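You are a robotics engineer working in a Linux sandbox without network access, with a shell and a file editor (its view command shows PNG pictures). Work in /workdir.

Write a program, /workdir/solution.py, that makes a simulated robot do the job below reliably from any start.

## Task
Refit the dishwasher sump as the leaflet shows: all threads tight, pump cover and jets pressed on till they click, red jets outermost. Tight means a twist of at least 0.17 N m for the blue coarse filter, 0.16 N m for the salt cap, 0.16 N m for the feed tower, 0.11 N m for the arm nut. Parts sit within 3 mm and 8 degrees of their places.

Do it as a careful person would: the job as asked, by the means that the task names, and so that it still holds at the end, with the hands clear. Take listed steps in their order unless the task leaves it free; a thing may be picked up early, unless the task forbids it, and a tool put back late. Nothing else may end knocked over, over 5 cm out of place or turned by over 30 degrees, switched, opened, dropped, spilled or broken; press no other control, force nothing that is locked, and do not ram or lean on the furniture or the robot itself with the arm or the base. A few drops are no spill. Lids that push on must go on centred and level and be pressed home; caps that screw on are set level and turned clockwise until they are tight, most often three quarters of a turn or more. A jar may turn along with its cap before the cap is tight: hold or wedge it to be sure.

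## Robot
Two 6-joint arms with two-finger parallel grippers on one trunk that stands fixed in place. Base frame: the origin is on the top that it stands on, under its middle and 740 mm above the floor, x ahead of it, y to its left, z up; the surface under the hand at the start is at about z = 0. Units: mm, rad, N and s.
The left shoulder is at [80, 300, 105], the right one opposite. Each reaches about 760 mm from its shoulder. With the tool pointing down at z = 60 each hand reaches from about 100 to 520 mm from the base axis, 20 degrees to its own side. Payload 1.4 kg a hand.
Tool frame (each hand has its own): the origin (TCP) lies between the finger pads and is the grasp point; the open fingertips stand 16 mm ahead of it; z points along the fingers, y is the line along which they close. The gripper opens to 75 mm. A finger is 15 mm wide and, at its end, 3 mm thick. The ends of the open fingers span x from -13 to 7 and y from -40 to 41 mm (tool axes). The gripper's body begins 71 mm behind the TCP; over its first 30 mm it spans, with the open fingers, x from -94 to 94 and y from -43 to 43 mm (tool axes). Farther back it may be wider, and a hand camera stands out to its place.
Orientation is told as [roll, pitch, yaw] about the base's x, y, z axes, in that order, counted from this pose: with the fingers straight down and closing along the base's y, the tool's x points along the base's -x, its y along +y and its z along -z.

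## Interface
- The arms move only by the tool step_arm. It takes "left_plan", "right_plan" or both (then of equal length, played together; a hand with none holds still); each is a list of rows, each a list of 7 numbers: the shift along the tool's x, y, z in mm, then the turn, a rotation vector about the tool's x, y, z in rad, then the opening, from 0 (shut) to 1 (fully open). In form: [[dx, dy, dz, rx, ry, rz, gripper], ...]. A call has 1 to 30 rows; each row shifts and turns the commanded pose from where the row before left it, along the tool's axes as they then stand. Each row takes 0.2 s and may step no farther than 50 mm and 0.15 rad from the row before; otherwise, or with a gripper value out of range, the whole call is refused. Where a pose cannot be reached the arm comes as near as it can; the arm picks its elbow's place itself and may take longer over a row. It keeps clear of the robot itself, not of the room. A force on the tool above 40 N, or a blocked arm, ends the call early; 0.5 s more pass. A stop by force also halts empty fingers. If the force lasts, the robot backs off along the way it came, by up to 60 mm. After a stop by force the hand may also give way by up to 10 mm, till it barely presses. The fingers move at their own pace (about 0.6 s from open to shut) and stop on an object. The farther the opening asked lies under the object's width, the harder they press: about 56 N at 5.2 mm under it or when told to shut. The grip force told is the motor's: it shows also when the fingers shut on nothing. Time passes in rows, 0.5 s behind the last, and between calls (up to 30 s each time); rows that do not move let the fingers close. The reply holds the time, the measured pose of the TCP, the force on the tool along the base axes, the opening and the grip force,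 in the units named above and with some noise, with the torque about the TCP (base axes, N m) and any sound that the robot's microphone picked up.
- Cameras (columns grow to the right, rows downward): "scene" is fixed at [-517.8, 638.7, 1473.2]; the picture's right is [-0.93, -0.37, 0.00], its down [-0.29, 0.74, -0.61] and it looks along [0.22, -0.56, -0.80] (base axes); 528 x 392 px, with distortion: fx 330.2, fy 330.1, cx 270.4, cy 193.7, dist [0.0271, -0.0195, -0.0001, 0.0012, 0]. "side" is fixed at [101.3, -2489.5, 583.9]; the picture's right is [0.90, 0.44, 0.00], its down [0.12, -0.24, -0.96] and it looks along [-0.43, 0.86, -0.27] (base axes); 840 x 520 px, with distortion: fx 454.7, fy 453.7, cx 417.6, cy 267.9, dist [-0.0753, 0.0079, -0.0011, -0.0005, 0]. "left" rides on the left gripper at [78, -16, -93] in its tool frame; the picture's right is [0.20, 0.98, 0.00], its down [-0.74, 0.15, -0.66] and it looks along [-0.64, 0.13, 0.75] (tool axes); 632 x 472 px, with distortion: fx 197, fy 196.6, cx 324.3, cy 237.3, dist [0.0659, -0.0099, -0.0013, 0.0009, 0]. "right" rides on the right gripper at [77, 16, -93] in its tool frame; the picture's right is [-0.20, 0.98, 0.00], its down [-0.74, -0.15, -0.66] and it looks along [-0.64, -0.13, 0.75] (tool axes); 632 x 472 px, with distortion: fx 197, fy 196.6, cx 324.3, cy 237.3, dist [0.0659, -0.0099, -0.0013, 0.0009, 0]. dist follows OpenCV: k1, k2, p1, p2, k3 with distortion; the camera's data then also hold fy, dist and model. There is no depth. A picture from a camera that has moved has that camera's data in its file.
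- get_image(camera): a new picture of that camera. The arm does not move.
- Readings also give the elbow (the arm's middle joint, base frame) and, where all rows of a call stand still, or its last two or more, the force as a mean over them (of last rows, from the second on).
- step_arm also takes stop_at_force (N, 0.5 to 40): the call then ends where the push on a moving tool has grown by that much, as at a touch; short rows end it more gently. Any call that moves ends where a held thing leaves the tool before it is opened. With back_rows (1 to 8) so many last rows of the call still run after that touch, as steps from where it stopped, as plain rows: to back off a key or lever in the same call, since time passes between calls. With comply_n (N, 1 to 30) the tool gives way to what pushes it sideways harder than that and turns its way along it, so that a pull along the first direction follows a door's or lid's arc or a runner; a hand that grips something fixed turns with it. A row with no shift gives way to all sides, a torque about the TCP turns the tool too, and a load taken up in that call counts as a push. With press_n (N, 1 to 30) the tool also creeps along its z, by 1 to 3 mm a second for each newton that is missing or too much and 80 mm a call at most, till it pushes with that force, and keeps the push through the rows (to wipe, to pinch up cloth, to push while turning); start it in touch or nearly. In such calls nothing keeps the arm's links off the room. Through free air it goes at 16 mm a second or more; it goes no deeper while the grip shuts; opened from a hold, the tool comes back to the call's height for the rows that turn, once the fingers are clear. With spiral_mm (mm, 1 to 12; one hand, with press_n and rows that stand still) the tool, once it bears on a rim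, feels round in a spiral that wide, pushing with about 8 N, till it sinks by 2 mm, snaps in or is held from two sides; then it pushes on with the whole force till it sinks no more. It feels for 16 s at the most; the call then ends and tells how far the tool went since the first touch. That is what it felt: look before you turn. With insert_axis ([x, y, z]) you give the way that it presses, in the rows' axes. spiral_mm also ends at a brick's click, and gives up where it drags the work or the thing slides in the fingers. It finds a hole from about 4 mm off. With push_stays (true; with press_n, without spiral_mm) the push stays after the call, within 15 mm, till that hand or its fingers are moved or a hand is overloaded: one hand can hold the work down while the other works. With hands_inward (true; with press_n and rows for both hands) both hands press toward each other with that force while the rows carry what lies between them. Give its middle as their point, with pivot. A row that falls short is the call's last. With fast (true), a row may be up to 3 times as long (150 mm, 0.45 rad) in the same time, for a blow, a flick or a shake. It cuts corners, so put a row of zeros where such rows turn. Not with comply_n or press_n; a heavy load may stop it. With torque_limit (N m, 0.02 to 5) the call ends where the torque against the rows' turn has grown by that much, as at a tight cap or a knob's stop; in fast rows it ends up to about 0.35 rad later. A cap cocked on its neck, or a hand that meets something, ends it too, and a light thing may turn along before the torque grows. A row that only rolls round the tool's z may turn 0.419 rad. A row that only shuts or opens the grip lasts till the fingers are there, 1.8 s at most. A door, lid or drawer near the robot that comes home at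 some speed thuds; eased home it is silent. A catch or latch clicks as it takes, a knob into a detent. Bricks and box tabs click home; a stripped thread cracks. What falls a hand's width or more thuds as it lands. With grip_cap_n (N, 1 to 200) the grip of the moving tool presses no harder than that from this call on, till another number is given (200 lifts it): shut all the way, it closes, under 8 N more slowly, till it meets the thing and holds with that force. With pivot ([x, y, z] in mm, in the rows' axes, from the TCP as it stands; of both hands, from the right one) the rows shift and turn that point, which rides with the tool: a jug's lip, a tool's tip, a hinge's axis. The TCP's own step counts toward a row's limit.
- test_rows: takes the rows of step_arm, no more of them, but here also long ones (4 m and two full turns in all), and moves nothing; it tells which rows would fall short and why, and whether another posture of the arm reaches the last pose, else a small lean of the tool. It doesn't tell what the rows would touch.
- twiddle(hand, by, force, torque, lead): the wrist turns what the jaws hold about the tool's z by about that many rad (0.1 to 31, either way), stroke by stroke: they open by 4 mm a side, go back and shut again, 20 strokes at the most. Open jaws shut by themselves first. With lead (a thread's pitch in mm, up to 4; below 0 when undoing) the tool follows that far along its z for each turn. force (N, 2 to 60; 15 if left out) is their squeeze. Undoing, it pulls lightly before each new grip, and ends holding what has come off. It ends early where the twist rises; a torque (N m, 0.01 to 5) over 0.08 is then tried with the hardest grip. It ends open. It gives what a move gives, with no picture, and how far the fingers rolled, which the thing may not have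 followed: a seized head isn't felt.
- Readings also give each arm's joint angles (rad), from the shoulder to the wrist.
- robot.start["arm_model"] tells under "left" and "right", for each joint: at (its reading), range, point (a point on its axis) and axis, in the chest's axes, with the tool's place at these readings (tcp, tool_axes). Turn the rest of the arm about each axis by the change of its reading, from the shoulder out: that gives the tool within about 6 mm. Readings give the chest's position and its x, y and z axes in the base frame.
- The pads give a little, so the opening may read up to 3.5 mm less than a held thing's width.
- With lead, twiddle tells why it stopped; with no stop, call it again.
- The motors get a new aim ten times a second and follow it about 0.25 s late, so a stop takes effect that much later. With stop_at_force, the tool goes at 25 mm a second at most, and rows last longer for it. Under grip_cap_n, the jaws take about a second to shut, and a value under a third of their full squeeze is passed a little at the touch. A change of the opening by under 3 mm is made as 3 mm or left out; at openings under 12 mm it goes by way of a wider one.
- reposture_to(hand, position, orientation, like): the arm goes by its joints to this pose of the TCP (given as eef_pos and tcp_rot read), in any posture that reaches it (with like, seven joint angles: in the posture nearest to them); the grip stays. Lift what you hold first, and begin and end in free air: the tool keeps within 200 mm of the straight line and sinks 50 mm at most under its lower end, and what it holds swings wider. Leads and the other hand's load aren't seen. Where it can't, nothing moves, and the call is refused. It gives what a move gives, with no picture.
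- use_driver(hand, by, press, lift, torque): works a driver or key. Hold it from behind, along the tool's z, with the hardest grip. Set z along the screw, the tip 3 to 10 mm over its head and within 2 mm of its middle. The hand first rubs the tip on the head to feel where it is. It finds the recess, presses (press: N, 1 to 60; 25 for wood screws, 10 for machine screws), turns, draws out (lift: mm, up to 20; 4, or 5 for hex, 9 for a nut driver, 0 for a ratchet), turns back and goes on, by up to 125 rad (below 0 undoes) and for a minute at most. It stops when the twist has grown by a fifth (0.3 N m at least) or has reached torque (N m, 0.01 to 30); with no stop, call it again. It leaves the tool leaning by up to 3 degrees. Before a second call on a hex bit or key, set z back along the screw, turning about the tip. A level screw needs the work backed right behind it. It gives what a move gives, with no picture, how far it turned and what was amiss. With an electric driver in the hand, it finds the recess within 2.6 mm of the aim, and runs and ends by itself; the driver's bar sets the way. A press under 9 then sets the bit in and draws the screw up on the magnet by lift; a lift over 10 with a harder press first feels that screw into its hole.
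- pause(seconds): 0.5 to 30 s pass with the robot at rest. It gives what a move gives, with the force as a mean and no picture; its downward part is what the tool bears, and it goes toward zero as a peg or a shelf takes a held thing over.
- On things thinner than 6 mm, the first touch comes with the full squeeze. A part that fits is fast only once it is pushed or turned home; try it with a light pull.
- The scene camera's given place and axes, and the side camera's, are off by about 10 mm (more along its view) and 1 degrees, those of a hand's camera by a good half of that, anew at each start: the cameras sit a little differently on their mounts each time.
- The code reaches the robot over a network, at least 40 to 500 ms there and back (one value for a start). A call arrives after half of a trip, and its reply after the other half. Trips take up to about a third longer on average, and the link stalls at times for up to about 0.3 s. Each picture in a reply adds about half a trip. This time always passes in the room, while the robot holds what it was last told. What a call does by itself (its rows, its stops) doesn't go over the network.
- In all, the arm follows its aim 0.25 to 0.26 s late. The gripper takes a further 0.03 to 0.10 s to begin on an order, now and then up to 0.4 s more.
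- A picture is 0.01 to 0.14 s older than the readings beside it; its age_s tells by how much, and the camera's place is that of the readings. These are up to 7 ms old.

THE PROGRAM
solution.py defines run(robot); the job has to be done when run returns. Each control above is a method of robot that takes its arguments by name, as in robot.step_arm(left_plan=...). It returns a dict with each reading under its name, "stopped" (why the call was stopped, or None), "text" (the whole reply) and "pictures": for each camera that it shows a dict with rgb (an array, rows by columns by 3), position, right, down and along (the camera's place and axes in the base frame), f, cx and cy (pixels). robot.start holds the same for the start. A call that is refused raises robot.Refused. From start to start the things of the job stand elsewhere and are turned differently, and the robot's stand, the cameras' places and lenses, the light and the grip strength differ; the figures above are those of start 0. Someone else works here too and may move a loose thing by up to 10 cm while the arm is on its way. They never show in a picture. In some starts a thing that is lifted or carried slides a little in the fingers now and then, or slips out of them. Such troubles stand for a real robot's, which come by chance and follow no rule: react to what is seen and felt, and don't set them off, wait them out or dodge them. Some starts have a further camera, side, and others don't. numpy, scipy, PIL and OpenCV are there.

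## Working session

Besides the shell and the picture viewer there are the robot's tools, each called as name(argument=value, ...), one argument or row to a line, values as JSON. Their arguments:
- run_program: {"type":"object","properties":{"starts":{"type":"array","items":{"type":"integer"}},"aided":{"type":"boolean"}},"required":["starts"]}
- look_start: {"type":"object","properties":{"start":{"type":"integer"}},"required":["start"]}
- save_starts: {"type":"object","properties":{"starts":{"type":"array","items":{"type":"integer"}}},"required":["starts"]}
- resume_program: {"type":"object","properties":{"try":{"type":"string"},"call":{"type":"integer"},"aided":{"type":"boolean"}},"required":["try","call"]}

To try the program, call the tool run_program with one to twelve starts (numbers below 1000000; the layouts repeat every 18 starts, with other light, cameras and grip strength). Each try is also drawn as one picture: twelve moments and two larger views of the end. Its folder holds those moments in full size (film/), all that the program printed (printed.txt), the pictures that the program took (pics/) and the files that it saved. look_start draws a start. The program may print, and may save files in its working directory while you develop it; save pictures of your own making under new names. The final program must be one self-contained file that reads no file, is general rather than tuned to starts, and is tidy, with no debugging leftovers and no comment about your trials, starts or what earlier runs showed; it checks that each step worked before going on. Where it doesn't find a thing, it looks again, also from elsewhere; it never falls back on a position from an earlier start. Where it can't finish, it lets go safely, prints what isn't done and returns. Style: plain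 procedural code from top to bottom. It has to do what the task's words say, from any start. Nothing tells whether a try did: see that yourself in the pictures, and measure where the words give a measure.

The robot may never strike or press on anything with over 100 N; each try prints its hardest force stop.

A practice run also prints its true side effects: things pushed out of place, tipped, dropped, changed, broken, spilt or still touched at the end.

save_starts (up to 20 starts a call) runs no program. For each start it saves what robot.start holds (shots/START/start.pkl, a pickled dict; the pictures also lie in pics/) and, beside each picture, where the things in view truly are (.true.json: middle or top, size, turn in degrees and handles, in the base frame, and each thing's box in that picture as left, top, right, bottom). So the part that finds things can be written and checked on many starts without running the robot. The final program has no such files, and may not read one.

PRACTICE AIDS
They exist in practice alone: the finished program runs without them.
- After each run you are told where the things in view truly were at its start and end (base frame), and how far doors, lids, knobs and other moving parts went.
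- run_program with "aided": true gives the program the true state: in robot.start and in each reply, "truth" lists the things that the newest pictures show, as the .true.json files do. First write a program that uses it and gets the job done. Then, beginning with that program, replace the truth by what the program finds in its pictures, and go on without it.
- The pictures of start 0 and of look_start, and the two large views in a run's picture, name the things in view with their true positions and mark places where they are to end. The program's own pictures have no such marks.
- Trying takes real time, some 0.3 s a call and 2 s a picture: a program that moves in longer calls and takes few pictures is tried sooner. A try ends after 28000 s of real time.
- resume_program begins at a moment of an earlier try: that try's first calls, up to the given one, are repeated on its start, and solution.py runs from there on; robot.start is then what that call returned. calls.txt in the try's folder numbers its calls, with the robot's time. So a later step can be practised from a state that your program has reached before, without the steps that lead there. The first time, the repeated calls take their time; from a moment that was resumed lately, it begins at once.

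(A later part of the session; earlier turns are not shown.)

run_program(
  starts=[0],
  aided=true,
)

```text
start 0: the program ran to its end; ended at 14 s after 20 calls; force stops 0; side effects: none; picture: runs/003_start0/film.png
truly, at the start (base frame, mm): pump impeller middle [161.0, -72.0, 14.0], turned -9.0 degrees; flat sieve middle [433.0, 245.0, 19.0], turned -90.0 degrees; fine filter middle [470.0, 400.0, 32.0], turned 94.0 degrees; salt strainer middle [317.0, -173.0, 24.0], turned 37.0 degrees; spray arm middle [246.0, 10.0, 24.0], turned -90.0 degrees; pump cover middle [283.0, -309.0, 28.0], turned 149.0 degrees; blue coarse filter middle [325.0, 415.0, 37.0], turned -168.0 degrees; salt cap middle [392.0, -378.0, 27.0], turned -151.0 degrees; feed tower middle [318.0, 303.0, 28.0], turned 155.0 degrees; arm nut middle [179.0, 157.0, 10.0], turned 12.0 degrees; red jet middle [482.0, -201.0, 20.0], turned -147.0 degrees; green jet middle [449.0, -273.0, 20.0], turned 165.0 degrees; green jet middle [324.0, -235.0, 20.0], turned -23.0 degrees; red jet middle [529.0, -340.0, 9.0], turned -134.0 degrees; dishwasher sump middle [400.0, 10.0, 32.0], turned -90.0 degrees; red tea towel middle [366.0, -581.0, 25.0], its own corners [[510.0, -597.0, 1.0], [363.0, -517.0, 3.0], [269.0, -660.0, 1.0], [381.0, -652.0, 1.0]], 21% lying open
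truly, at the end (base frame, mm): pump impeller middle [161.0, -72.0, 14.0], turned -9.0 degrees; flat sieve middle [433.0, 245.0, 19.0], turned -90.0 degrees; fine filter middle [470.0, 400.0, 32.0], turned 94.0 degrees; salt strainer middle [317.0, -173.0, 24.0], turned 37.0 degrees; yellow bearing ring middle [253.0, 245.0, 26.0], turned -90.0 degrees; spray arm middle [246.0, 10.0, 24.0], turned -90.0 degrees; pump cover middle [283.0, -309.0, 28.0], turned 149.0 degrees; blue coarse filter middle [325.0, 415.0, 37.0], turned -168.0 degrees; salt cap middle [392.0, -378.0, 27.0], turned -151.0 degrees; feed tower middle [318.0, 303.0, 28.0], turned 155.0 degrees; arm nut middle [179.0, 157.0, 10.0], turned 12.0 degrees; red jet middle [482.0, -201.0, 20.0], turned -147.0 degrees; green jet middle [449.0, -273.0, 20.0], turned 165.0 degrees; green jet middle [324.0, -235.0, 20.0], turned -23.0 degrees; red jet middle [529.0, -340.0, 9.0], turned -134.0 degrees; dishwasher sump middle [400.0, 10.0, 32.0], turned -90.0 degrees
der); short by 480.0 mm and 0.0 rad; no clear posture reaches the last pose from here)', 'left hand would fall short': 'row 1 (row 1: joint 4 at its end (1 is at the shoulder); short by 480.0 mm and 0.0 rad; no clear posture reaches the last pose from here)', 'truth': [{'name': 'pump impeller', 'centre': [161.0, -72.0, 14.0], 'size': [34.0, 34.0, 27.0], 'yaw': -9.0, 'tilt': 0, 'foot_top_z': [0.0, 27.0]}, {'name': 'flat sieve', 'centre': [433.0, 245.0, 19.0], 'size': [104.0, 104.0, 16.0], 'yaw': -90.0, 'tilt': 0, 'foot_top_z': [11.0, 27.0]}, {'name': 'fine filter', 'centre': [470.0, 400.0, 32.0], 'size': [46.0, 46.0, 42.0], 'yaw': 94.0, 'tilt': 0, 'foot_top_z': [11.0, 53.0]}, {'name': 'salt strainer', 'centre': [317.0, -173.0, 24.0], 'size': [36.0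, 36.0, 25.0], 'yaw': 37.0, 'tilt': 0, 'foot_top_z': [11.0, 36.0]}, {'name': 'spray arm', 'centre': [246.0, 10.0, 24.0], 'size': [296.0, 46.0, 25.0], 'yaw': -90.0, 'tilt': 0, 'foot_top_z': [11.0, 36.0]}, {'name': 'pump cover', 'centre': [283.0, -309.0, 28.0], 'size': [51.0, 51.0, 33.0], 'yaw': 149.0, 'tilt': 0, 'foot_top_z': [11.0, 44.0]}, {'name': 'blue coarse filter', 'centre': [325.0, 415.0, 37.0], 'size': [50.0, 50.0, 52.0], 'yaw': -168.0, 'tilt': 0, 'foot_top_z': [11.0, 63.0]}, {'name': 'salt cap', 'centre': [392.0, -378.0, 27.0], 'size': [52.0, 52.0, 31.0], 'yaw': -151.0, 'tilt': 0, 'foot_top_z': [11.0, 42.0]}, {'name': 'feed tower', 'centre': [318.0, 303.0, 28.0], 'size': [36.0, 36.0, 104.0], 'yaw': 155.0, 'tilt': 91, 'foot_top_z': [9.0, 47.0]}, {'name': 'arm nut', 'centre': [179.0, 157.0, 10.0], 'size': [30.0, 30.0, 20.0], 'yaw': 12.0, 'tilt': 0, 'foot_top_z': [0.0, 20.0]}, {'name': 'red jet', 'centre': [482.0, -201.0, 20.0], 'size': [16.0, 16.0, 18.0], 'yaw': -147.0, 'tilt': 0, 'foot_top_z': [11.0, 29.0]}, {'name': 'green jet', 'centre': [449.0, -273.0, 20.0], 'size': [16.0, 16.0, 18.0], 'yaw': 165.0, 'tilt': 0, 'foot_top_z': [11.0, 29.0]}, {'name': 'green jet', 'centre': [324.0, -235.0, 20.0], 'size': [16.0, 16.0, 18.0], 'yaw': -23.0, 'tilt': 0, 'foot_top_z': [11.0, 29.0]}, {'name': 'red jet', 'centre': [529.0, -340.0, 9.0], 'size': [16.0, 16.0, 18.0], 'yaw': -134.0, 'tilt': 180, 'foot_top_z': [0.0, 18.0]}, {'name': 'dishwasher sump', 'centre': [400.0, 10.0, 32.0], 'size': [284.0, 188.0, 42.0], 'yaw': -90.0, 'tilt': 0, 'foot_top_z': [11.0, 53.0]}, {'name': 'beige work board', 'centre': [358.0, 10.0, 11.0], 'size': [840.0, 296.0, 21.0], 'yaw': -90.0, 'tilt': 0, 'foot_top_z': [0.0, 21.0]}], 'pictures': {}}
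```

```bash
cd /workdir; ls -R runs/003_start0 | head -60; cut -c1-400 runs/003_start0/printed.txt; cat runs/003_start0/calls.txt | cut -c1-200
```

```text
runs/003_start0:
calls.txt
film
film.png
pics
printed.txt
solution.py

runs/003_start0/film:
00_0s.png
01_0s.png
02_5s.png
03_5s.png
04_5s.png
05_5s.png
06_10s.png
07_10s.png
08_10s.png
09_10s.png
10_14s.png
11_14s.png

runs/003_start0/pics:
000_left.json
000_left.png
000_right.json
000_right.png
000_scene.json
000_scene.png
000_side.json
000_side.png
003_left.json
003_left.png
005_left.json
005_left.png
008_left.json
008_left.png
010_left.json
010_left.png
012_left.json
012_left.png
019_left.json
019_left.png
021_left.json
021_left.png
/workdir/runs/003_start0 ['.link', 'solution.py', 'printed.txt', 'pics'] True 2
['Refused', 'start']
asked [395, 295, 250] got [393.1 294.3 151.4] [-0.4  0.5 -0.2] None [] 1.12 1.0
t: 1.0
left_eef_pos: [393.1, 294.3, 151.4]
left_tcp_rot: [-0.007, 0.009, -0.004]
left_wrist_force: [-1.8, -0.3, -1.7]
left_ft_torque: [0.0, 0.02, -0.02]
left_gripper_width: 75.0
left_grip_force: 0.1
left_joint angles: [0.012, 0.436, 0.0, 1.187, 1.527, 1.564, 0.009]
left_elbow: [191.8, 297.9, 344.0]
left hand out of reach, approached as far as the arm can: row 2 (row 2: joint 4 at its end (1 is at the shoulder); short by 32.0 mm and 0.0 rad)
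right_eef_pos: [397.0, -296.1, 124.6]
right_tcp_rot: [0.003, 0.017, -0.002]
right_wrist_force: [0.0, 0.1, -0.3]
right_ft_torque: [-0.01, -0.01, 0.01]
right_gripper_width: 75.0
right_grip_force: 0.1
right_joint angles: [0.009, 0.445, 0.0, 1.285, 1.429, 1.566, 0.01]
right_elbow: [194.0, -298.9, 343.0]
left joints allow a turn about the tool's z of: [2.094, -2.094]
chest position: [-0.0, 0.1, 104.9]
chest axes: [[1.0, 0.0, 0.0], [0.0, 1.0, 0.0], [0.0, 0.0, 1.0]]
asked [380, 120, 260] got [387.2 197.4 202.9] [1.5 9.3 8.7] None [] 1.33 2.5
pic 1.48728346824646 ['stopped', 'text', 'taken', 'truth', 'pictures']
asked [440, 60, 250] got [388.3 194.8 205.5] [-1.4 -0.8  8.7] None [] 0.83 3.5
pic 1.0730862617492676 ['stopped', 'text', 'taken', 'truth', 'pictures']
asked [430, 60, 150] got [420.5  87.1 165.5] [-0.7 -0.6  1.8] None [] 1.46 5.0
pic 1.5049188137054443 ['stopped', 'text', 'taken', 'truth', 'pictures']
asked [480, 60, 180] got [421.3  86.4 164.7] [ -4. -10.   2.] None [] 0.81 6.2
pic 1.0048251152038574 ['stopped', 'text', 'taken', 'truth', 'pictures']
asked [480, -40, 180] got [422.   85.2 164.5] [ -4.2 -10.3   1.8] None [] 0.85 7.2
pic 1.0640876293182373 ['stopped', 'text', 'taken', 'truth', 'pictures']
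[422.   85.  164.3] [-0.01, -0.194, -0.316] [1.0, 0.5, 0.1] 8.4
[422.   85.  164.3] [-0.01, -0.194, -0.316] [0.8, -0.8, 0.1] 9.4
[422.   85.  164.2] [-0.01, -0.194, -0.318] [0.2, -0.1, 0.8] 10.4
[421.9  84.9 164.2] [-0.01, -0.194, -0.318] [0.5, 0.0, 1.7] 11.5
asked [380, 20, 160] got [420.7  82.  164.1] [ -4.3 -10.3   1.7] None [] 0.82 12.3
pic 1.710073709487915 ['stopped', 'text', 'taken', 'truth', 'pictures']
asked [380, 20, 200] got [419.2  81.5 161.9] [-13.9 -38.1   1.8] None [] 0.87 13.6
pic 1.0638232231140137 ['stopped', 'text', 'taken', 'truth', 'pictures']
taken
{'stopped': None, 'text': 'left hand would fall short: row 1 (row 1: joint 4 at its end (1 is at the shoulder); short by 480.0 mm and 0.0 rad; no clear posture reaches the last pose from here)', 'left hand would fall short': 'row 1 (row 1: joint 4 at its end (1 is at the shoulder); short by 480.0 mm and 0.0 rad; no clear posture reaches the last pose from here)', 'truth': [{'name': 'pump impeller'
1 1.0 s step_arm
2 2.5 s step_arm
3 2.6 s get_image
4 3.5 s step_arm
5 3.6 s get_image
6 5.0 s step_arm
7 5.2 s get_image
8 6.2 s step_arm
9 6.3 s get_image
10 7.2 s step_arm
11 7.3 s get_image
12 8.4 s step_arm
13 9.4 s step_arm
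14 10.4 s step_arm
15 11.5 s step_arm
16 12.3 s step_arm
17 12.4 s get_image
18 13.6 s step_arm
19 13.7 s get_image
20 13.9 s test_rows
```

View /workdir/runs/003_start0/film.png

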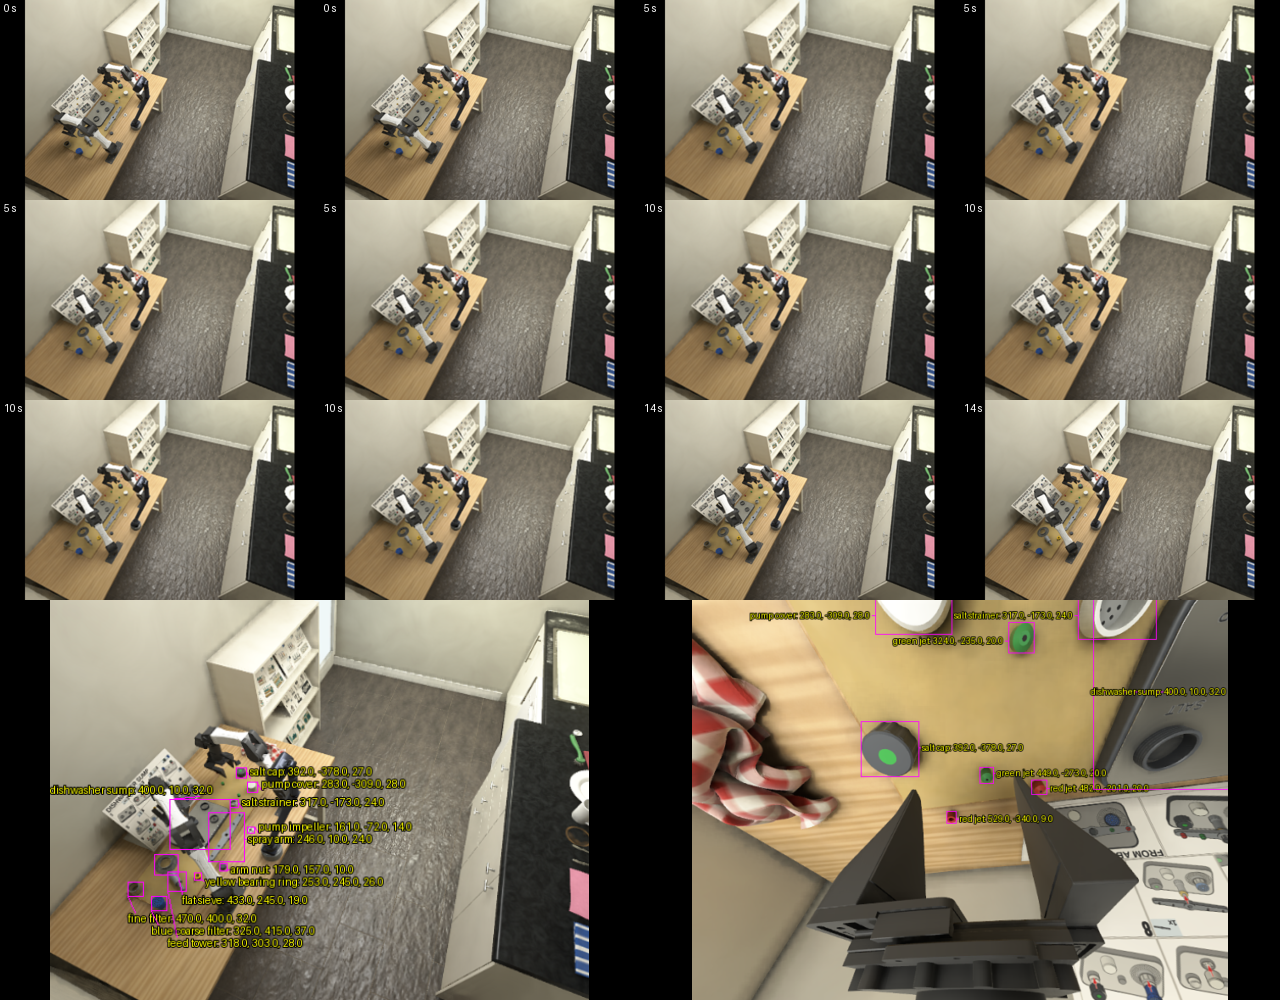

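```bash
cd /workdir; python3 -c "
import cv2,numpy as np
ims=[cv2.imread(f'runs/003_start0/pics/{n}_left.png')[::-1,::-1] for n in ['003','008']]
cv2.imwrite('tmp/a.png',cv2.resize(np.hstack(ims),None,fx=1.5,fy=1.5,interpolation=cv2.INTER_CUBIC))
"; ls -la runs/003_start0/.link
```

```text
ls: cannot access 'runs/003_start0/.link': No such file or directory
```

View /workdir/tmp/a.png

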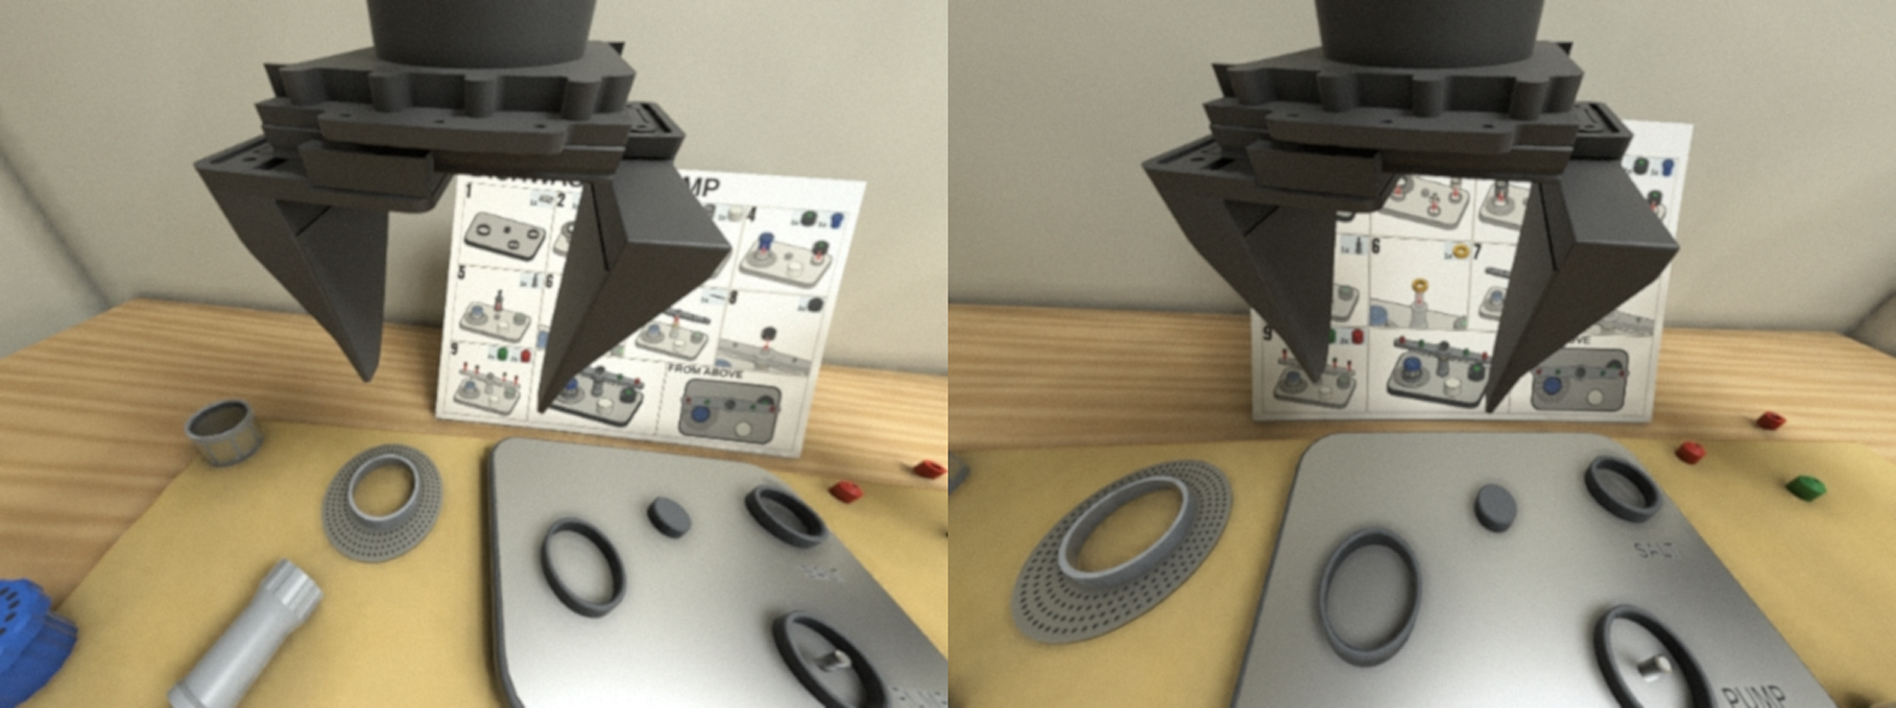

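```bash
mkdir -p /workdir/dev; cd /workdir/dev; cat > kin.py <<'EOF'
import numpy as np, pickle
from scipy.spatial.transform import Rotation as Rot
R0 = np.diag([-1., 1., -1.])
def rpy(a,b,c): return Rot.from_euler('xyz', np.radians([a,b,c])).as_matrix() @ R0
def rodr(w):
    t=np.linalg.norm(w)
    if t<1e-9: return np.eye(3)
    k=w/t; K=np.array([[0,-k[2],k[1]],[k[2],0,-k[0]],[-k[1],k[0],0]])
    return np.eye(3)+np.sin(t)*K+(1-np.cos(t))*K@K
def logr(R): return Rot.from_matrix(R).as_rotvec()
IDX=[0,1,3,4,5,6]
def model(start,h):
    m=start['arm_model'][h]; c=np.array(start['chest position'])
    return dict(at=np.array(m['at'])[IDX], rng=np.array(m['range'])[IDX], pt=np.array(m['point'])[IDX]+c, ax=np.array(m['axis'])[IDX]/np.linalg.norm(np.array(m['axis'])[IDX],axis=1)[:,None], tcp=np.array(m['tcp'])+c, R=Rot.from_matrix(np.array(m['tool_axes']).T).as_matrix())
def fk(m,q):
    R=np.eye(3); t=np.zeros(3); P=[];A=[]
    for i in range(6):
        P.append(R@m['pt'][i]+t); A.append(R@m['ax'][i])
        Ri=rodr(m['ax'][i]*(q[i]-m['at'][i]))
        t=t+R@(m['pt'][i]-Ri@m['pt'][i]); R=R@Ri
    return R@m['tcp']+t, R@m['R'], np.array(P), np.array(A)
def ik(m,p,R,q=None,clip=True):
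    q=m['at'].copy() if q is None else q.copy()
    for it in range(60):
        p1,R1,P,A=fk(m,q)
        e=np.r_[p-p1,200*logr(R@R1.T)]
        if np.linalg.norm(e)<0.05: break
        J=np.vstack([np.cross(A,p1-P).T,200*A.T])
        d=np.linalg.solve(J.T@J+25*np.eye(6),J.T@e)
        d*=min(1,0.4/np.abs(d).max())
        q=q+d
        if clip: q=np.clip(q,m['rng'][:,0],m['rng'][:,1])
    return q,np.linalg.norm(e)
EOF
cat > t1.py <<'EOF'
from kin import *
np.set_printoptions(precision=2,suppress=True,linewidth=200)
s=pickle.load(open('../shots/0/start.pkl','rb'))
m=model(s,'left')
print(fk(m,np.array([0.012, 0.436, 1.187, 1.527, 1.564, 0.009]))[0])
for pitch in [0,-5,-10,-20,-30,-45,-60,-90,10,20]:
  out=[]
  for r in range(60,760,40):
    zs=[]
    q=None
    for z in range(0,500,10):
        q1,e=ik(m,np.array([60+r,300,z]),rpy(0,pitch,0),q)
        if e<0.5: zs.append(z); q=q1
    out.append(f'{r}:{min(zs)}-{max(zs)}' if zs else f'{r}:-')
  print(pitch,' '.join(out))
EOF
python3 t1.py
```

```text
[393.23 294.59 151.46]
0 60:0-120 100:0-150 140:0-160 180:0-170 220:0-180 260:0-170 300:0-160 340:0-150 380:0-120 420:0-90 460:0-30 500:- 540:- 580:- 620:- 660:- 700:- 740:-
-5 60:0-120 100:0-150 140:0-170 180:0-190 220:0-190 260:0-190 300:0-190 340:0-170 380:0-150 420:0-120 460:0-70 500:- 540:- 580:- 620:- 660:- 700:- 740:-
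-10 60:0-130 100:0-170 140:0-190 180:0-200 220:0-210 260:0-210 300:0-210 340:0-200 380:0-180 420:0-150 460:0-110 500:0-40 540:- 580:- 620:- 660:- 700:- 740:-
-20 60:0-150 100:0-190 140:0-220 180:0-240 220:0-250 260:0-260 300:0-260 340:0-250 380:0-230 420:0-210 460:0-180 500:0-130 540:0-50 580:- 620:- 660:- 700:- 740:-
-30 60:10-170 100:0-220 140:0-260 180:0-280 220:0-290 260:0-300 300:0-300 340:0-300 380:0-290 420:0-270 460:0-240 500:0-200 540:0-140 580:0-70 620:- 660:- 700:- 740:-
-45 60:110-230 100:60-290 140:0-320 180:0-350 220:0-360 260:0-370 300:0-370 340:0-370 380:0-360 420:0-340 460:0-320 500:0-290 540:0-250 580:0-200 620:0-130 660:0-30 700:- 740:-
-60 60:180-320 100:160-370 140:120-400 180:40-420 220:40-440 260:20-440 300:0-440 340:0-440 380:0-430 420:0-410 460:0-390 500:0-370 540:0-340 580:0-300 620:0-250 660:0-190 700:0-90 740:-
-90 60:320-490 100:300-490 140:280-490 180:250-490 220:190-490 260:150-490 300:140-490 340:90-490 380:80-490 420:70-490 460:50-490 500:20-490 540:0-490 580:0-460 620:0-430 660:0-380 700:0-330 740:0-250
10 60:0-110 100:0-130 140:0-140 180:0-140 220:0-140 260:0-130 300:0-120 340:0-90 380:0-60 420:0-0 460:- 500:- 540:- 580:- 620:- 660:- 700:- 740:-
20 60:0-100 100:0-110 140:0-120 180:0-120 220:0-110 260:0-90 300:0-70 340:0-30 380:- 420:- 460:- 500:- 540:- 580:- 620:- 660:- 700:- 740:-
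```

```bash
cd /workdir/dev; cat > lib0.py <<'EOF'
import time, pickle
from kin import *
np.set_printoptions(precision=2,suppress=True,linewidth=200)
class B: pass
S=B()
def init(robot):
    S.robot=robot; S.r=robot.start
    st=robot.start if 'arm_model' in robot.start else pickle.load(open('/workdir/shots/0/start.pkl','rb'))
    S.m={h:model(st,h) for h in ('left','right')}
    S.g={h:1.0 for h in S.m}; S.log=[]
def pose(h):
    return np.array(S.r[h+'_eef_pos'], float), Rot.from_euler('xyz', S.r[h+'_tcp_rot']).as_matrix() @ R0
def joints(h): return np.array(S.r[h+'_joint angles'])[IDX]
def torows(poses,g):
    out=[]
    for (p,R),(p1,R1) in zip(poses,poses[1:]):
        out.append([*map(float,R.T@(p1-p)),*map(float,logr(R.T@R1)),float(g)])
    return out
def line(p,R,p1,R1,step=40,turn=0.13):
    w=logr(R.T@R1)
    n=int(max(1,np.ceil(np.linalg.norm(p1-p)/step),np.ceil(np.linalg.norm(w)/turn)))
    return [(p+(p1-p)*i/n,R@rodr(w*i/n)) for i in range(n+1)]
def step(h,rows,**k):
    S.r=S.robot.step_arm(**{h+'_plan':rows},**k)
    extra=[l for l in S.r['text'].split('\n') if not l.startswith(('t:','left_','right_','chest','left joints','right joints','head'))]
    if extra: print('   !',extra)
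    return S.r
def go(h,p1,R1,g=None,jointspace=False,**k):
    p1=np.array(p1,float)
    if g is not None: S.g[h]=g
    p,R=pose(h)
    if jointspace:
        q0,_=ik(S.m[h],p,R,joints(h),clip=False); q1,e=ik(S.m[h],p1,R1,q0)
        if e>0.5: print('unreachable',e)
        n=2
        while True:
            ps=[fk(S.m[h],q0+(q1-q0)*i/n)[:2] for i in range(n+1)]
            rows=np.array(torows(ps,S.g[h]))
            if np.linalg.norm(rows[:,:3],axis=1).max()<45 and np.linalg.norm(rows[:,3:6],axis=1).max()<0.14: break
            n+=1
        rows=rows.tolist()
    else: rows=torows(line(p,R,p1,R1),S.g[h])
    for i in range(0,len(rows),30): step(h,rows[i:i+30],**k)
    p,R=pose(h)
    print(h,'asked',p1,'err',p-p1,np.degrees(logr(R@R1.T)),S.r['stopped'],'F',S.r[h+'_wrist_force'],'t',S.r['t'])
def pic(h,tag=''):
    q=S.robot.get_image(camera=h)
    d=dict(q['pictures'][h]); d['hand']=h; d['tag']=tag; d['truth']=q.get('truth')
    if h in S.m: d['pose']=pose(h); d['q']=joints(h); d['width']=S.r[h+'_gripper_width']
    S.log.append(d)
    return d
def save(): pickle.dump(S.log,open('log.pkl','wb'))
def radial(h,p,pitch,spin=0):
    b=S.m[h]['pt'][0]
    yaw=np.degrees(np.arctan2(p[1]-b[1],p[0]-b[0]))
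    return rpy(0,-pitch,yaw)@rodr(np.array([0,0,np.radians(spin)]))
EOF
cat > ../solution.py <<'EOF'
import sys; sys.path.insert(0,'/workdir/dev')
from lib0 import *
def run(robot):
    init(robot)
    h='left'
    def view(p,pitch,spin=0):
        go(h,p,radial(h,p,pitch,spin),jointspace=True); pic(h)
    view([380,280,260],45)
    view([470,60,300],60)
    view([520,0,290],65)
    view([560,40,260],65)
    view([560,-80,260],70)
    view([520,40,160],60)
    view([520,-60,160],60)
    view([380,280,260],45)
    p=np.array([300,300,150.]); go(h,p,rpy(0,0,0),jointspace=True)
    for d in ([5,0,0],[5,0,0],[-5,0,0],[-5,0,0],[0,2,0],[0,2,0],[0,2,0],[0,-2,0],[0,-2,0],[0,-2,0],[0,0,2],[0,0,2],[0,0,2],[0,0,-2],[0,0,-2],[0,0,-2],[0,0,0],[0,0,0]):
        p0=pose(h)[0]
        step(h,[d+[0,0,0,1]])
        print(d,pose(h)[0]-p0,pose(h)[0]-p,S.r['left_tcp_rot'],S.r['left_wrist_force'])
    save()
EOF
```

```text
(no output)
```

run_program(
  starts=[0],
  aided=true,
)

```text
start 0: the program ran to its end; ended at 30 s after 35 calls; force stops 0; side effects: none; picture: runs/004_start0/film.png
truly, at the start (base frame, mm): pump impeller middle [161.0, -72.0, 14.0], turned -9.0 degrees; flat sieve middle [433.0, 245.0, 19.0], turned -90.0 degrees; fine filter middle [470.0, 400.0, 32.0], turned 94.0 degrees; salt strainer middle [317.0, -173.0, 24.0], turned 37.0 degrees; spray arm middle [246.0, 10.0, 24.0], turned -90.0 degrees; pump cover middle [283.0, -309.0, 28.0], turned 149.0 degrees; blue coarse filter middle [325.0, 415.0, 37.0], turned -168.0 degrees; salt cap middle [392.0, -378.0, 27.0], turned -151.0 degrees; feed tower middle [318.0, 303.0, 28.0], turned 155.0 degrees; arm nut middle [179.0, 157.0, 10.0], turned 12.0 degrees; red jet middle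 [482.0, -201.0, 20.0], turned -147.0 degrees; green jet middle [449.0, -273.0, 20.0], turned 165.0 degrees; green jet middle [324.0, -235.0, 20.0], turned -23.0 degrees; red jet middle [529.0, -340.0, 9.0], turned -134.0 degrees; dishwasher sump middle [400.0, 10.0, 32.0], turned -90.0 degrees; red tea towel middle [366.0, -581.0, 25.0], its own corners [[510.0, -597.0, 1.0], [363.0, -517.0, 3.0], [269.0, -660.0, 1.0], [381.0, -652.0, 1.0]], 21% lying open
truly, at the end (base frame, mm): pump impeller middle [161.0, -72.0, 14.0], turned -9.0 degrees; flat sieve middle [433.0, 245.0, 19.0], turned -90.0 degrees; fine filter middle [470.0, 400.0, 32.0], turned 94.0 degrees; salt strainer middle [317.0, -173.0, 24.0], turned 37.0 degrees; spray arm middle [246.0, 10.0, 24.0], turned -90.0 degrees; pump cover middle [283.0, -309.0, 28.0], turned 149.0 degrees; blue coarse filter middle [325.0, 415.0, 37.0], turned -168.0 degrees; salt cap middle [392.0, -378.0, 27.0], turned -151.0 degrees; feed tower middle [318.0, 303.0, 28.0], turned 155.0 degrees; arm nut middle [179.0, 157.0, 10.0], turned 12.0 degrees; red jet middle [482.0, -201.0, 20.0], turned -147.0 degrees; green jet middle [449.0, -273.0, 20.0], turned 165.0 degrees; green jet middle [324.0, -235.0, 20.0], turned -23.0 degrees; red jet middle [529.0, -340.0, 9.0], turned -134.0 degrees; red tea towel middle [366.0, -581.0, 25.0], its own corners [[510.0, -597.0, 1.0], [363.0, -517.0, 3.0], [269.0, -660.0, 1.0], [381.0, -652.0, 1.0]], 21% lying open; dishwasher sump middle [400.0, 10.0, 32.0], turned -90.0 degrees
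left asked [380. 280. 260.] err [-0.9  1.2  1.1] [-0.17  0.61  0.3 ] None F [0.4, 0.3, -0.1] t 1.8
left asked [470.  60. 300.] err [-4.8  6.6 -6.9] [ 0.47  0.4  -0.01] None F [-1.9, 0.9, -3.2] t 3.8
left asked [520.   0. 290.] err [ 0.9 -1.4  3.9] [ 0.13 -0.33 -0.06] None F [-2.7, 3.3, -2.7] t 5.1
left asked [560.  40. 260.] err [ 1.1 -7.9 11.1] [-0.39 -1.19 -0.64] None F [1.6, -0.5, 0.9] t 6.5
left asked [560. -80. 260.] err [  2.6   9.8 -11. ] [0.73 1.22 0.77] None F [-1.8, 0.8, -1.2] t 7.9
left asked [520.  40. 160.] err [  2.4 -12.8  -2.3] [-0.42 -0.34 -0.94] None F [2.6, -1.6, 0.7] t 9.4
left asked [520. -60. 160.] err [0.9 3.6 8.8] [-0.99 -0.96  0.52] None F [-2.8, 2.2, -1.4] t 10.7
left asked [380. 280. 260.] err [ 4.1 -6.1  3.6] [ 0.55 -0.25 -0.42] None F [1.1, -1.4, 1.1] t 13.5
left asked [300. 300. 150.] err [-1.8  1.9  3. ] [ 0.52 -0.29  0.29] None F [-0.9, -0.3, -0.5] t 15.5
[5, 0, 0] [-5.1  0.1 -4.5] [-6.9  2.  -1.5] [0.007, 0.018, 0.005] [2.8, -1.5, 1.1]
[5, 0, 0] [-6.  -0.1  0.1] [-12.9   1.9  -1.4] [0.007, 0.018, 0.005] [1.6, 0.2, 1.3]
[-5, 0, 0] [0.3 0.4 0. ] [-12.6   2.3  -1.4] [0.007, 0.018, 0.005] [-1.3, -0.5, -0.8]
[-5, 0, 0] [ 4.2  0.3 -1.3] [-8.4  2.6 -2.7] [0.007, 0.025, 0.005] [-1.8, -0.8, -0.2]
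[0, 2, 0] [-0.3  1.6 -0.2] [-8.7  4.2 -2.9] [0.007, 0.025, 0.005] [-1.6, -1.1, -0.5]
[0, 2, 0] [0.2 1.7 0.3] [-8.5  5.9 -2.6] [0.007, 0.023, 0.005] [-2.8, -0.2, -1.3]
[0, 2, 0] [0.6 2.1 0.6] [-7.9  8.  -2. ] [0.007, 0.021, 0.005] [-2.5, -1.0, -2.2]
[0, -2, 0] [ 0.1 -0.5  0. ] [-7.8  7.5 -2. ] [0.007, 0.019, 0.005] [-0.6, -0.3, -0.2]
[0, -2, 0] [ 0.2 -0.5 -0.1] [-7.6  7.  -2.1] [0.007, 0.019, 0.004] [-0.5, -0.7, -1.7]
[0, -2, 0] [-0.1 -1.   0. ] [-7.7  6.  -2.1] [0.007, 0.021, 0.005] [-1.4, 1.0, -1.4]
[0, 0, 2] [ 1.  -0.8 -0.4] [-6.7  5.2 -2.5] [0.007, 0.016, 0.004] [-0.8, 0.0, -0.8]
[0, 0, 2] [ 2.  -0.1 -0.3] [-4.7  5.1 -2.8] [0.007, 0.009, 0.003] [0.7, 0.5, 0.9]
[0, 0, 2] [-0.4  0.  -2.4] [-5.1  5.1 -5.2] [0.007, 0.011, 0.003] [1.5, -0.3, 0.3]
[0, 0, -2] [ 0.1 -0.9  0.1] [-5.   4.2 -5.1] [0.007, 0.011, 0.003] [-0.6, 0.6, 0.0]
[0, 0, -2] [-0.8 -0.3  0.2] [-5.8  3.9 -4.9] [0.007, 0.014, 0.003] [-0.8, 0.5, -0.8]
[0, 0, -2] [ 0.  -0.1  1.7] [-5.8  3.8 -3.2] [0.007, 0.014, 0.003] [-0.9, 0.0, -1.3]
[0, 0, 0] [0.1 0.  0. ] [-5.7  3.8 -3.2] [0.007, 0.014, 0.003] [-1.7, 0.5, -1.7]
[0, 0, 0] [ 0.  -0.1  0. ] [-5.7  3.7 -3.2] [0.007, 0.014, 0.003] [-1.5, 0.3, -1.7]
```

```bash
cd /workdir; ls runs/004_start0/pics/*.png; python3 -c "
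import cv2,numpy as np,glob
fs=sorted(glob.glob('runs/004_start0/pics/*_left.png'))[1:]
ims=[cv2.imread(f)[::-1,::-1] for f in fs[1:7]]
cv2.imwrite('tmp/a.png',np.vstack([np.hstack(ims[:3]),np.hstack(ims[3:])]))
"
```

```text
runs/004_start0/pics/000_left.png
runs/004_start0/pics/000_right.png
runs/004_start0/pics/000_scene.png
runs/004_start0/pics/000_side.png
runs/004_start0/pics/002_left.png
runs/004_start0/pics/004_left.png
runs/004_start0/pics/007_left.png
runs/004_start0/pics/009_left.png
runs/004_start0/pics/011_left.png
runs/004_start0/pics/013_left.png
runs/004_start0/pics/016_left.png
runs/004_start0/pics/018_left.png
```

View /workdir/tmp/a.png

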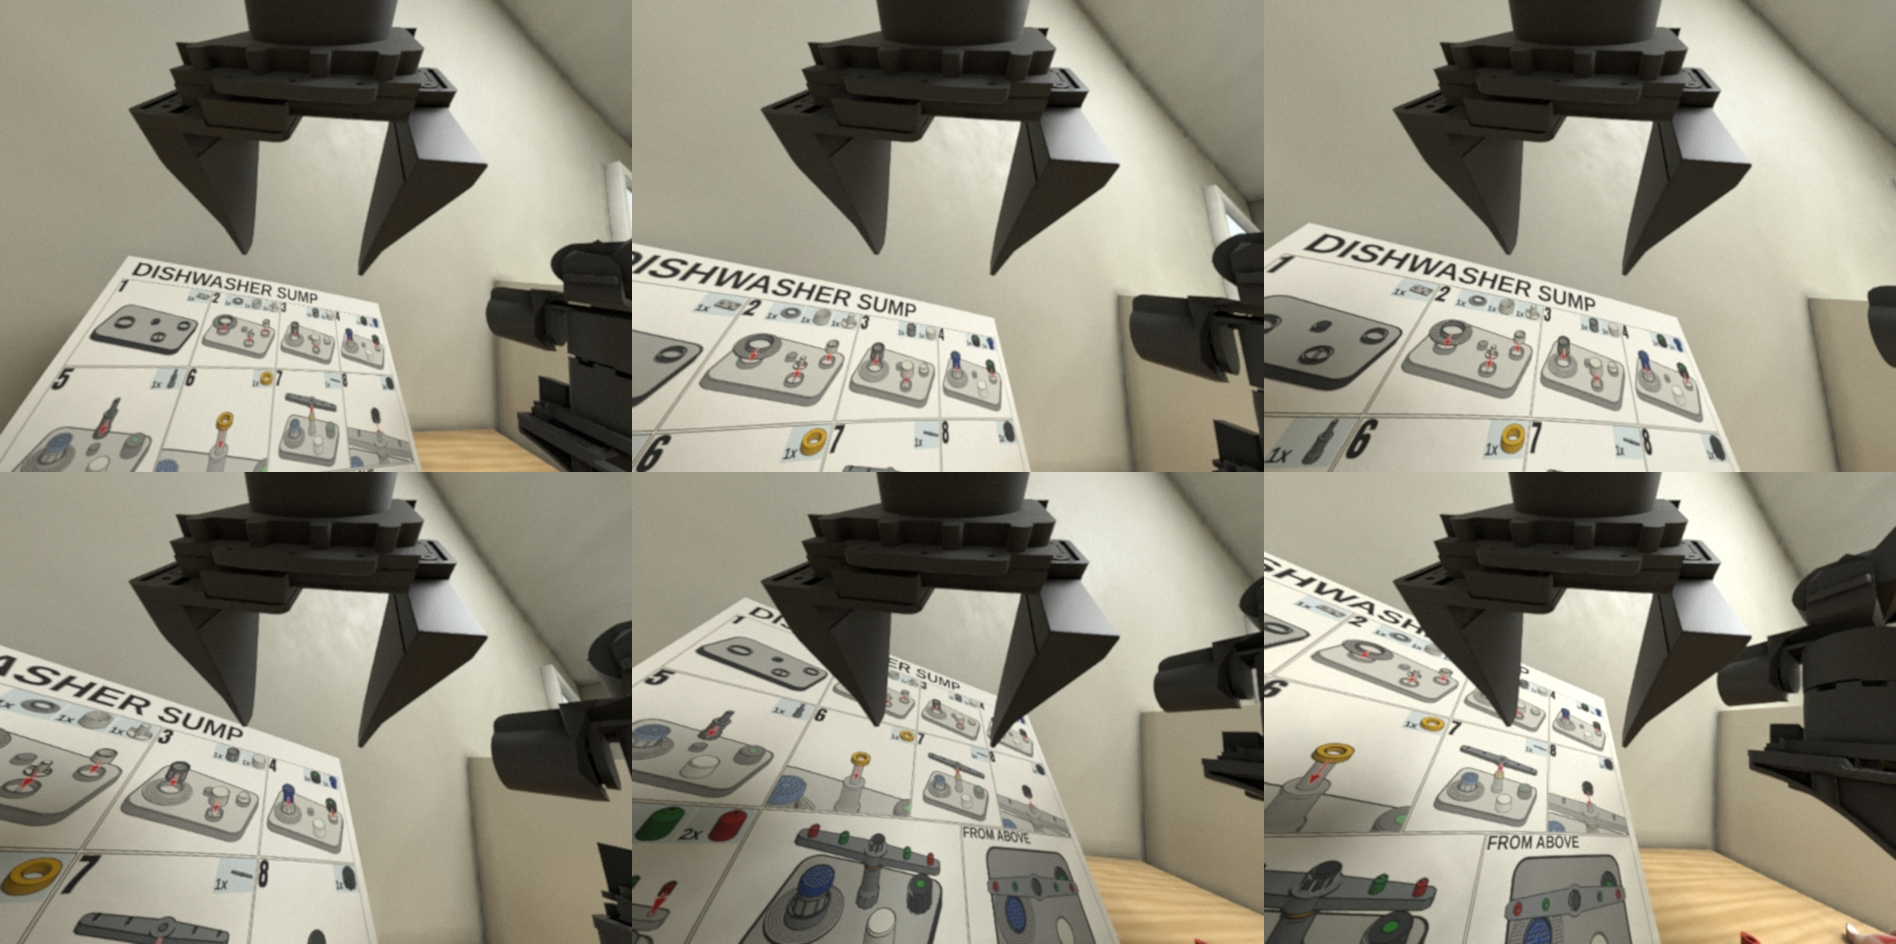

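```bash
cd /workdir/dev; cat > cam.py <<'EOF'
import numpy as np, cv2, json
def load(f):
    d=json.load(open(f.replace('.png','.json'))); d['rgb']=cv2.imread(f)[...,::-1]; return d
def project(c,P):
    R=np.array([c['right'],c['down'],c['along']]); X=(np.asarray(P,float)-c['position'])@R.T
    z=np.maximum(X[...,2],1e-3); x=X[...,0]/z;y=X[...,1]/z; r2=np.minimum(x*x+y*y,6);k=c['dist']
    s=1+k[0]*r2+k[1]*r2*r2
    xd=x*s+2*k[2]*x*y+k[3]*(r2+2*x*x); yd=y*s+k[2]*(r2+2*y*y)+2*k[3]*x*y
    return np.stack([c['f']*xd+c['cx'],c['fy']*yd+c['cy']],-1)
def warp(c,o,u,v,w,h):
    g=np.mgrid[0:h,0:w]; P=np.array(o)+g[1][...,None]*np.array(u)+g[0][...,None]*np.array(v)
    uv=project(c,P).astype(np.float32)
    return cv2.remap(np.ascontiguousarray(c['rgb']),uv[...,0],uv[...,1],cv2.INTER_CUBIC)
EOF
python3 -c "
from cam import *
ims=[]
for n,top,lo in [('007',1,0),('011',1,0),('013',0,0),('016',0,0)]:
    c=load(f'../runs/004_start0/pics/{n}_left.png')
    v=np.array([-193,0,-265.]);v/=np.linalg.norm(v)
    o=np.array([716,190,265.])+v*(0 if top else 130)
    ims.append(warp(c,o,[0,-.5,0],v*.5,960,440))
cv2.imwrite('../tmp/a.png',np.vstack([np.hstack(ims[:2]),np.hstack(ims[2:])])[...,::-1])
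"
```

```text
(no output)
```

View /workdir/tmp/a.png

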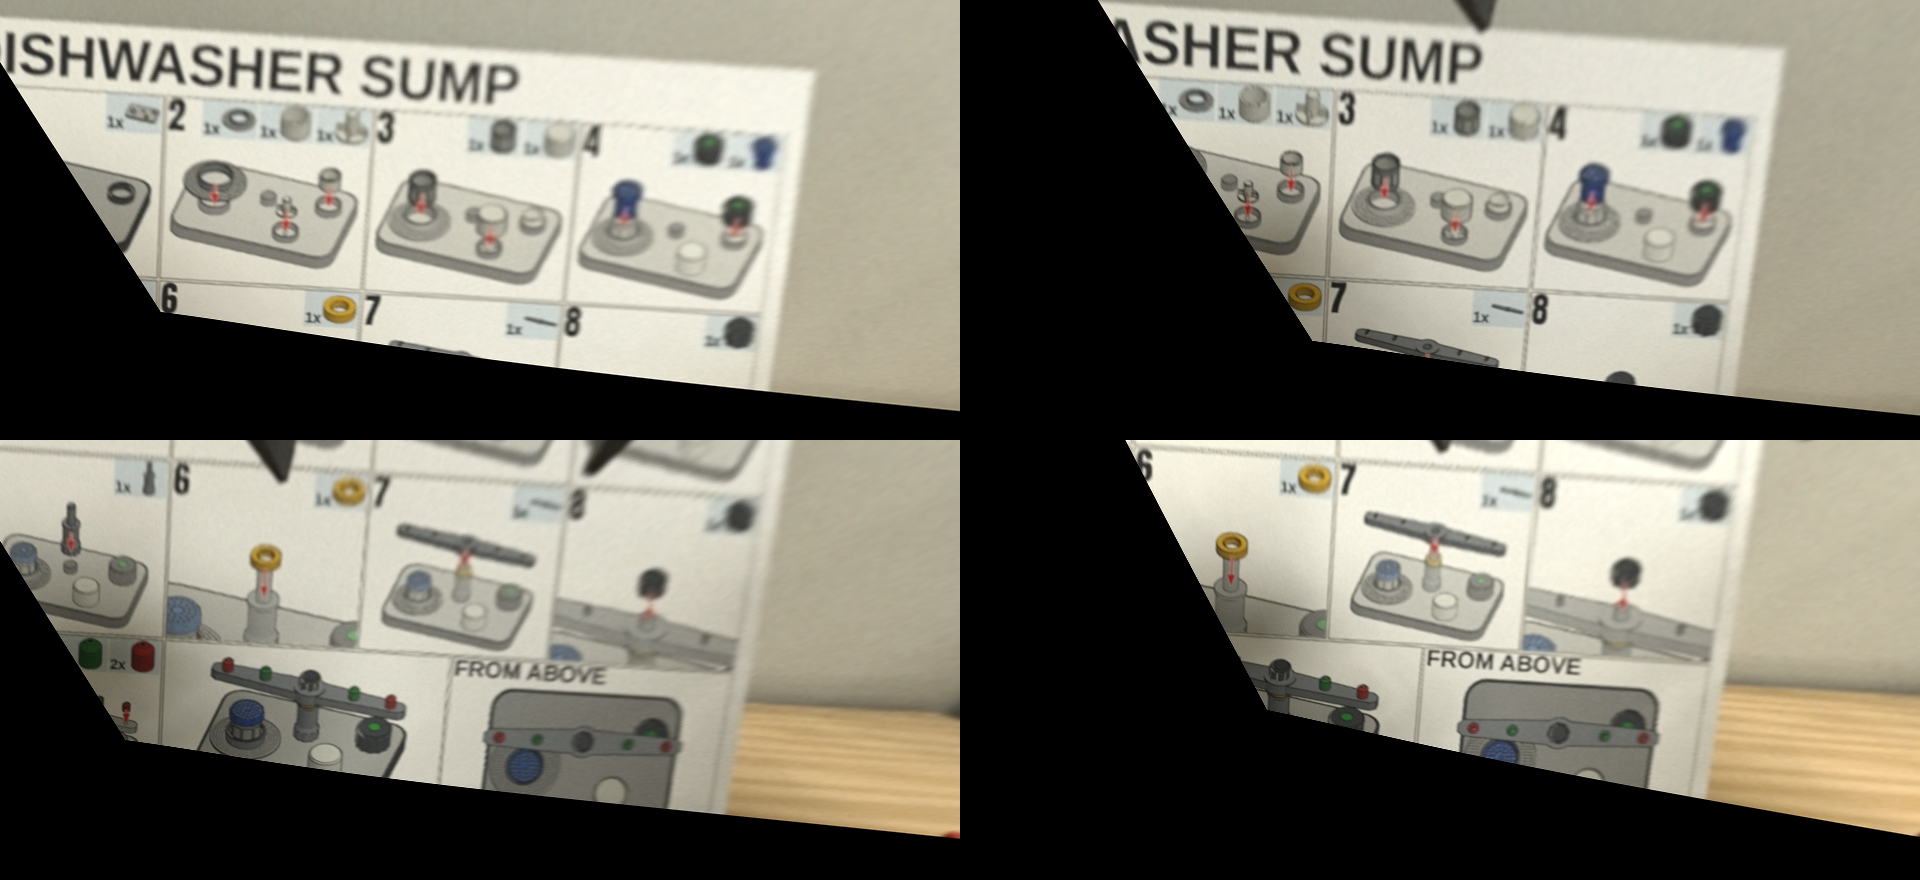

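```bash
cd /workdir/dev
cat >> lib0.py <<'EOF'

def jpath(h,p,R,p1,R1):
    q0,_=ik(S.m[h],p,R,joints(h),clip=False); q1,e=ik(S.m[h],p1,R1,q0)
    if e>0.5:
        q1,e=ik(S.m[h],p1,R1,None)
        if e>0.5: print('unreachable',p1,e); return None
    n=2
    while True:
        ps=[fk(S.m[h],q0+(q1-q0)*i/n)[:2] for i in range(n+1)]
        rows=np.array(torows(ps,1))
        if np.linalg.norm(rows[:,:3],axis=1).max()<45 and np.linalg.norm(rows[:,3:6],axis=1).max()<0.14: return ps
        n+=1
def cgo(h,p1,R1,g=None,js=True,quiet=False,**k):
    if not hasattr(S,'cmd'): S.cmd={x:pose(x) for x in S.m}; S.moves=[]
    p1=np.array(p1,float)
    if g is not None: S.g[h]=g
    ps=jpath(h,*S.cmd[h],p1,R1) if js else line(*S.cmd[h],p1,R1)
    if ps is None: return False
    rows=torows(ps,S.g[h])
    for i in range(0,len(rows),30): step(h,rows[i:i+30],**k)
    S.cmd[h]=ps[-1]
    p,R=pose(h)
    S.moves.append(dict(h=h,cmd=S.cmd[h],meas=(p,R),q=joints(h),F=S.r[h+'_wrist_force'],T=S.r[h+'_ft_torque']))
    if not quiet: print(h,'asked',p1,'err',p-p1,np.degrees(logr(R@R1.T)),S.r['stopped'],'t',S.r['t'])
    return True
def save(): pickle.dump(dict(pics=S.log,moves=getattr(S,'moves',[]),m=S.m),open('log.pkl','wb'))
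EOF
cat > ../solution.py <<'EOF'
import sys; sys.path.insert(0,'/workdir/dev')
from lib0 import *
def run(robot):
    init(robot)
    def view(h,p,pitch,spin=0,g=None,tag=''):
        if cgo(h,p,radial(h,p,pitch,spin),g,quiet=True): pic(h,tag)
    view('right',[300,-350,200],15)
    h='left'
    view(h,[300,300,200],15)
    for p,pitch,spin in [([380,80,200],20,0),([380,80,120],10,0),([400,60,100],10,-40),([400,60,100],10,40),([420,20,150],20,0),([420,20,110],20,-60),([420,20,110],20,60),([380,-30,110],20,0),([380,-30,110],20,-90),([350,40,260],35,90),([350,40,260],35,-90),([400,100,110],45,0),([440,0,110],45,0),([400,100,200],20,0),
        ([450,245,90],5,0),([430,245,90],45,0),([400,245,200],20,0),([480,400,110],10,0),([480,400,110],45,0),([350,400,120],0,0),([350,400,130],45,0),([340,300,90],0,0),([280,245,70],0,0),([280,245,100],35,0),([210,150,70],0,0),([210,150,100],30,0),([270,60,100],0,0),([270,60,160],0,30),([300,300,200],15,0)]:
        view(h,p,pitch,spin)
    h='right'
    for p,pitch,spin in [([380,-60,200],20,0),([400,-60,110],10,0),([440,-80,100],15,40),([440,-80,100],15,-40),([360,-20,110],15,0),([380,-30,110],45,0),([440,-80,110],45,0),([350,-40,260],35,90),([350,-40,260],35,-90),
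        ([340,-173,80],0,0),([340,-173,100],45,0),([340,-235,70],0,0),([340,-235,100],45,0),([300,-309,90],0,0),([300,-309,100],45,0),([410,-378,90],0,0),([410,-378,100],45,0),([530,-340,70],20,0),([530,-340,100],50,0),([300,-200,150],0,0),([190,-60,70],0,0),([190,-60,100],35,0),([270,-40,100],0,0),([300,-350,200],15,0)]:
        view(h,p,pitch,spin)
    cgo('left',[300,100,150],rpy(0,0,0))
    cgo('right',[300,-100,200],rpy(50,0,0)@rodr(np.array([0,0,-np.pi/2]))); pic('right'); pic('scene')
    cgo('left',[300,100,150],rpy(0,0,90)); pic('right')
    cgo('left',[300,100,150],rpy(0,0,90),g=0); pic('right');pic('left')
    cgo('left',[300,100,150],rpy(0,0,-90),g=0.3); pic('right');pic('left')
    cgo('left',[300,100,150],rpy(0,0,0),g=0); pic('right')
    save()
EOF
```

```text
(no output)
```

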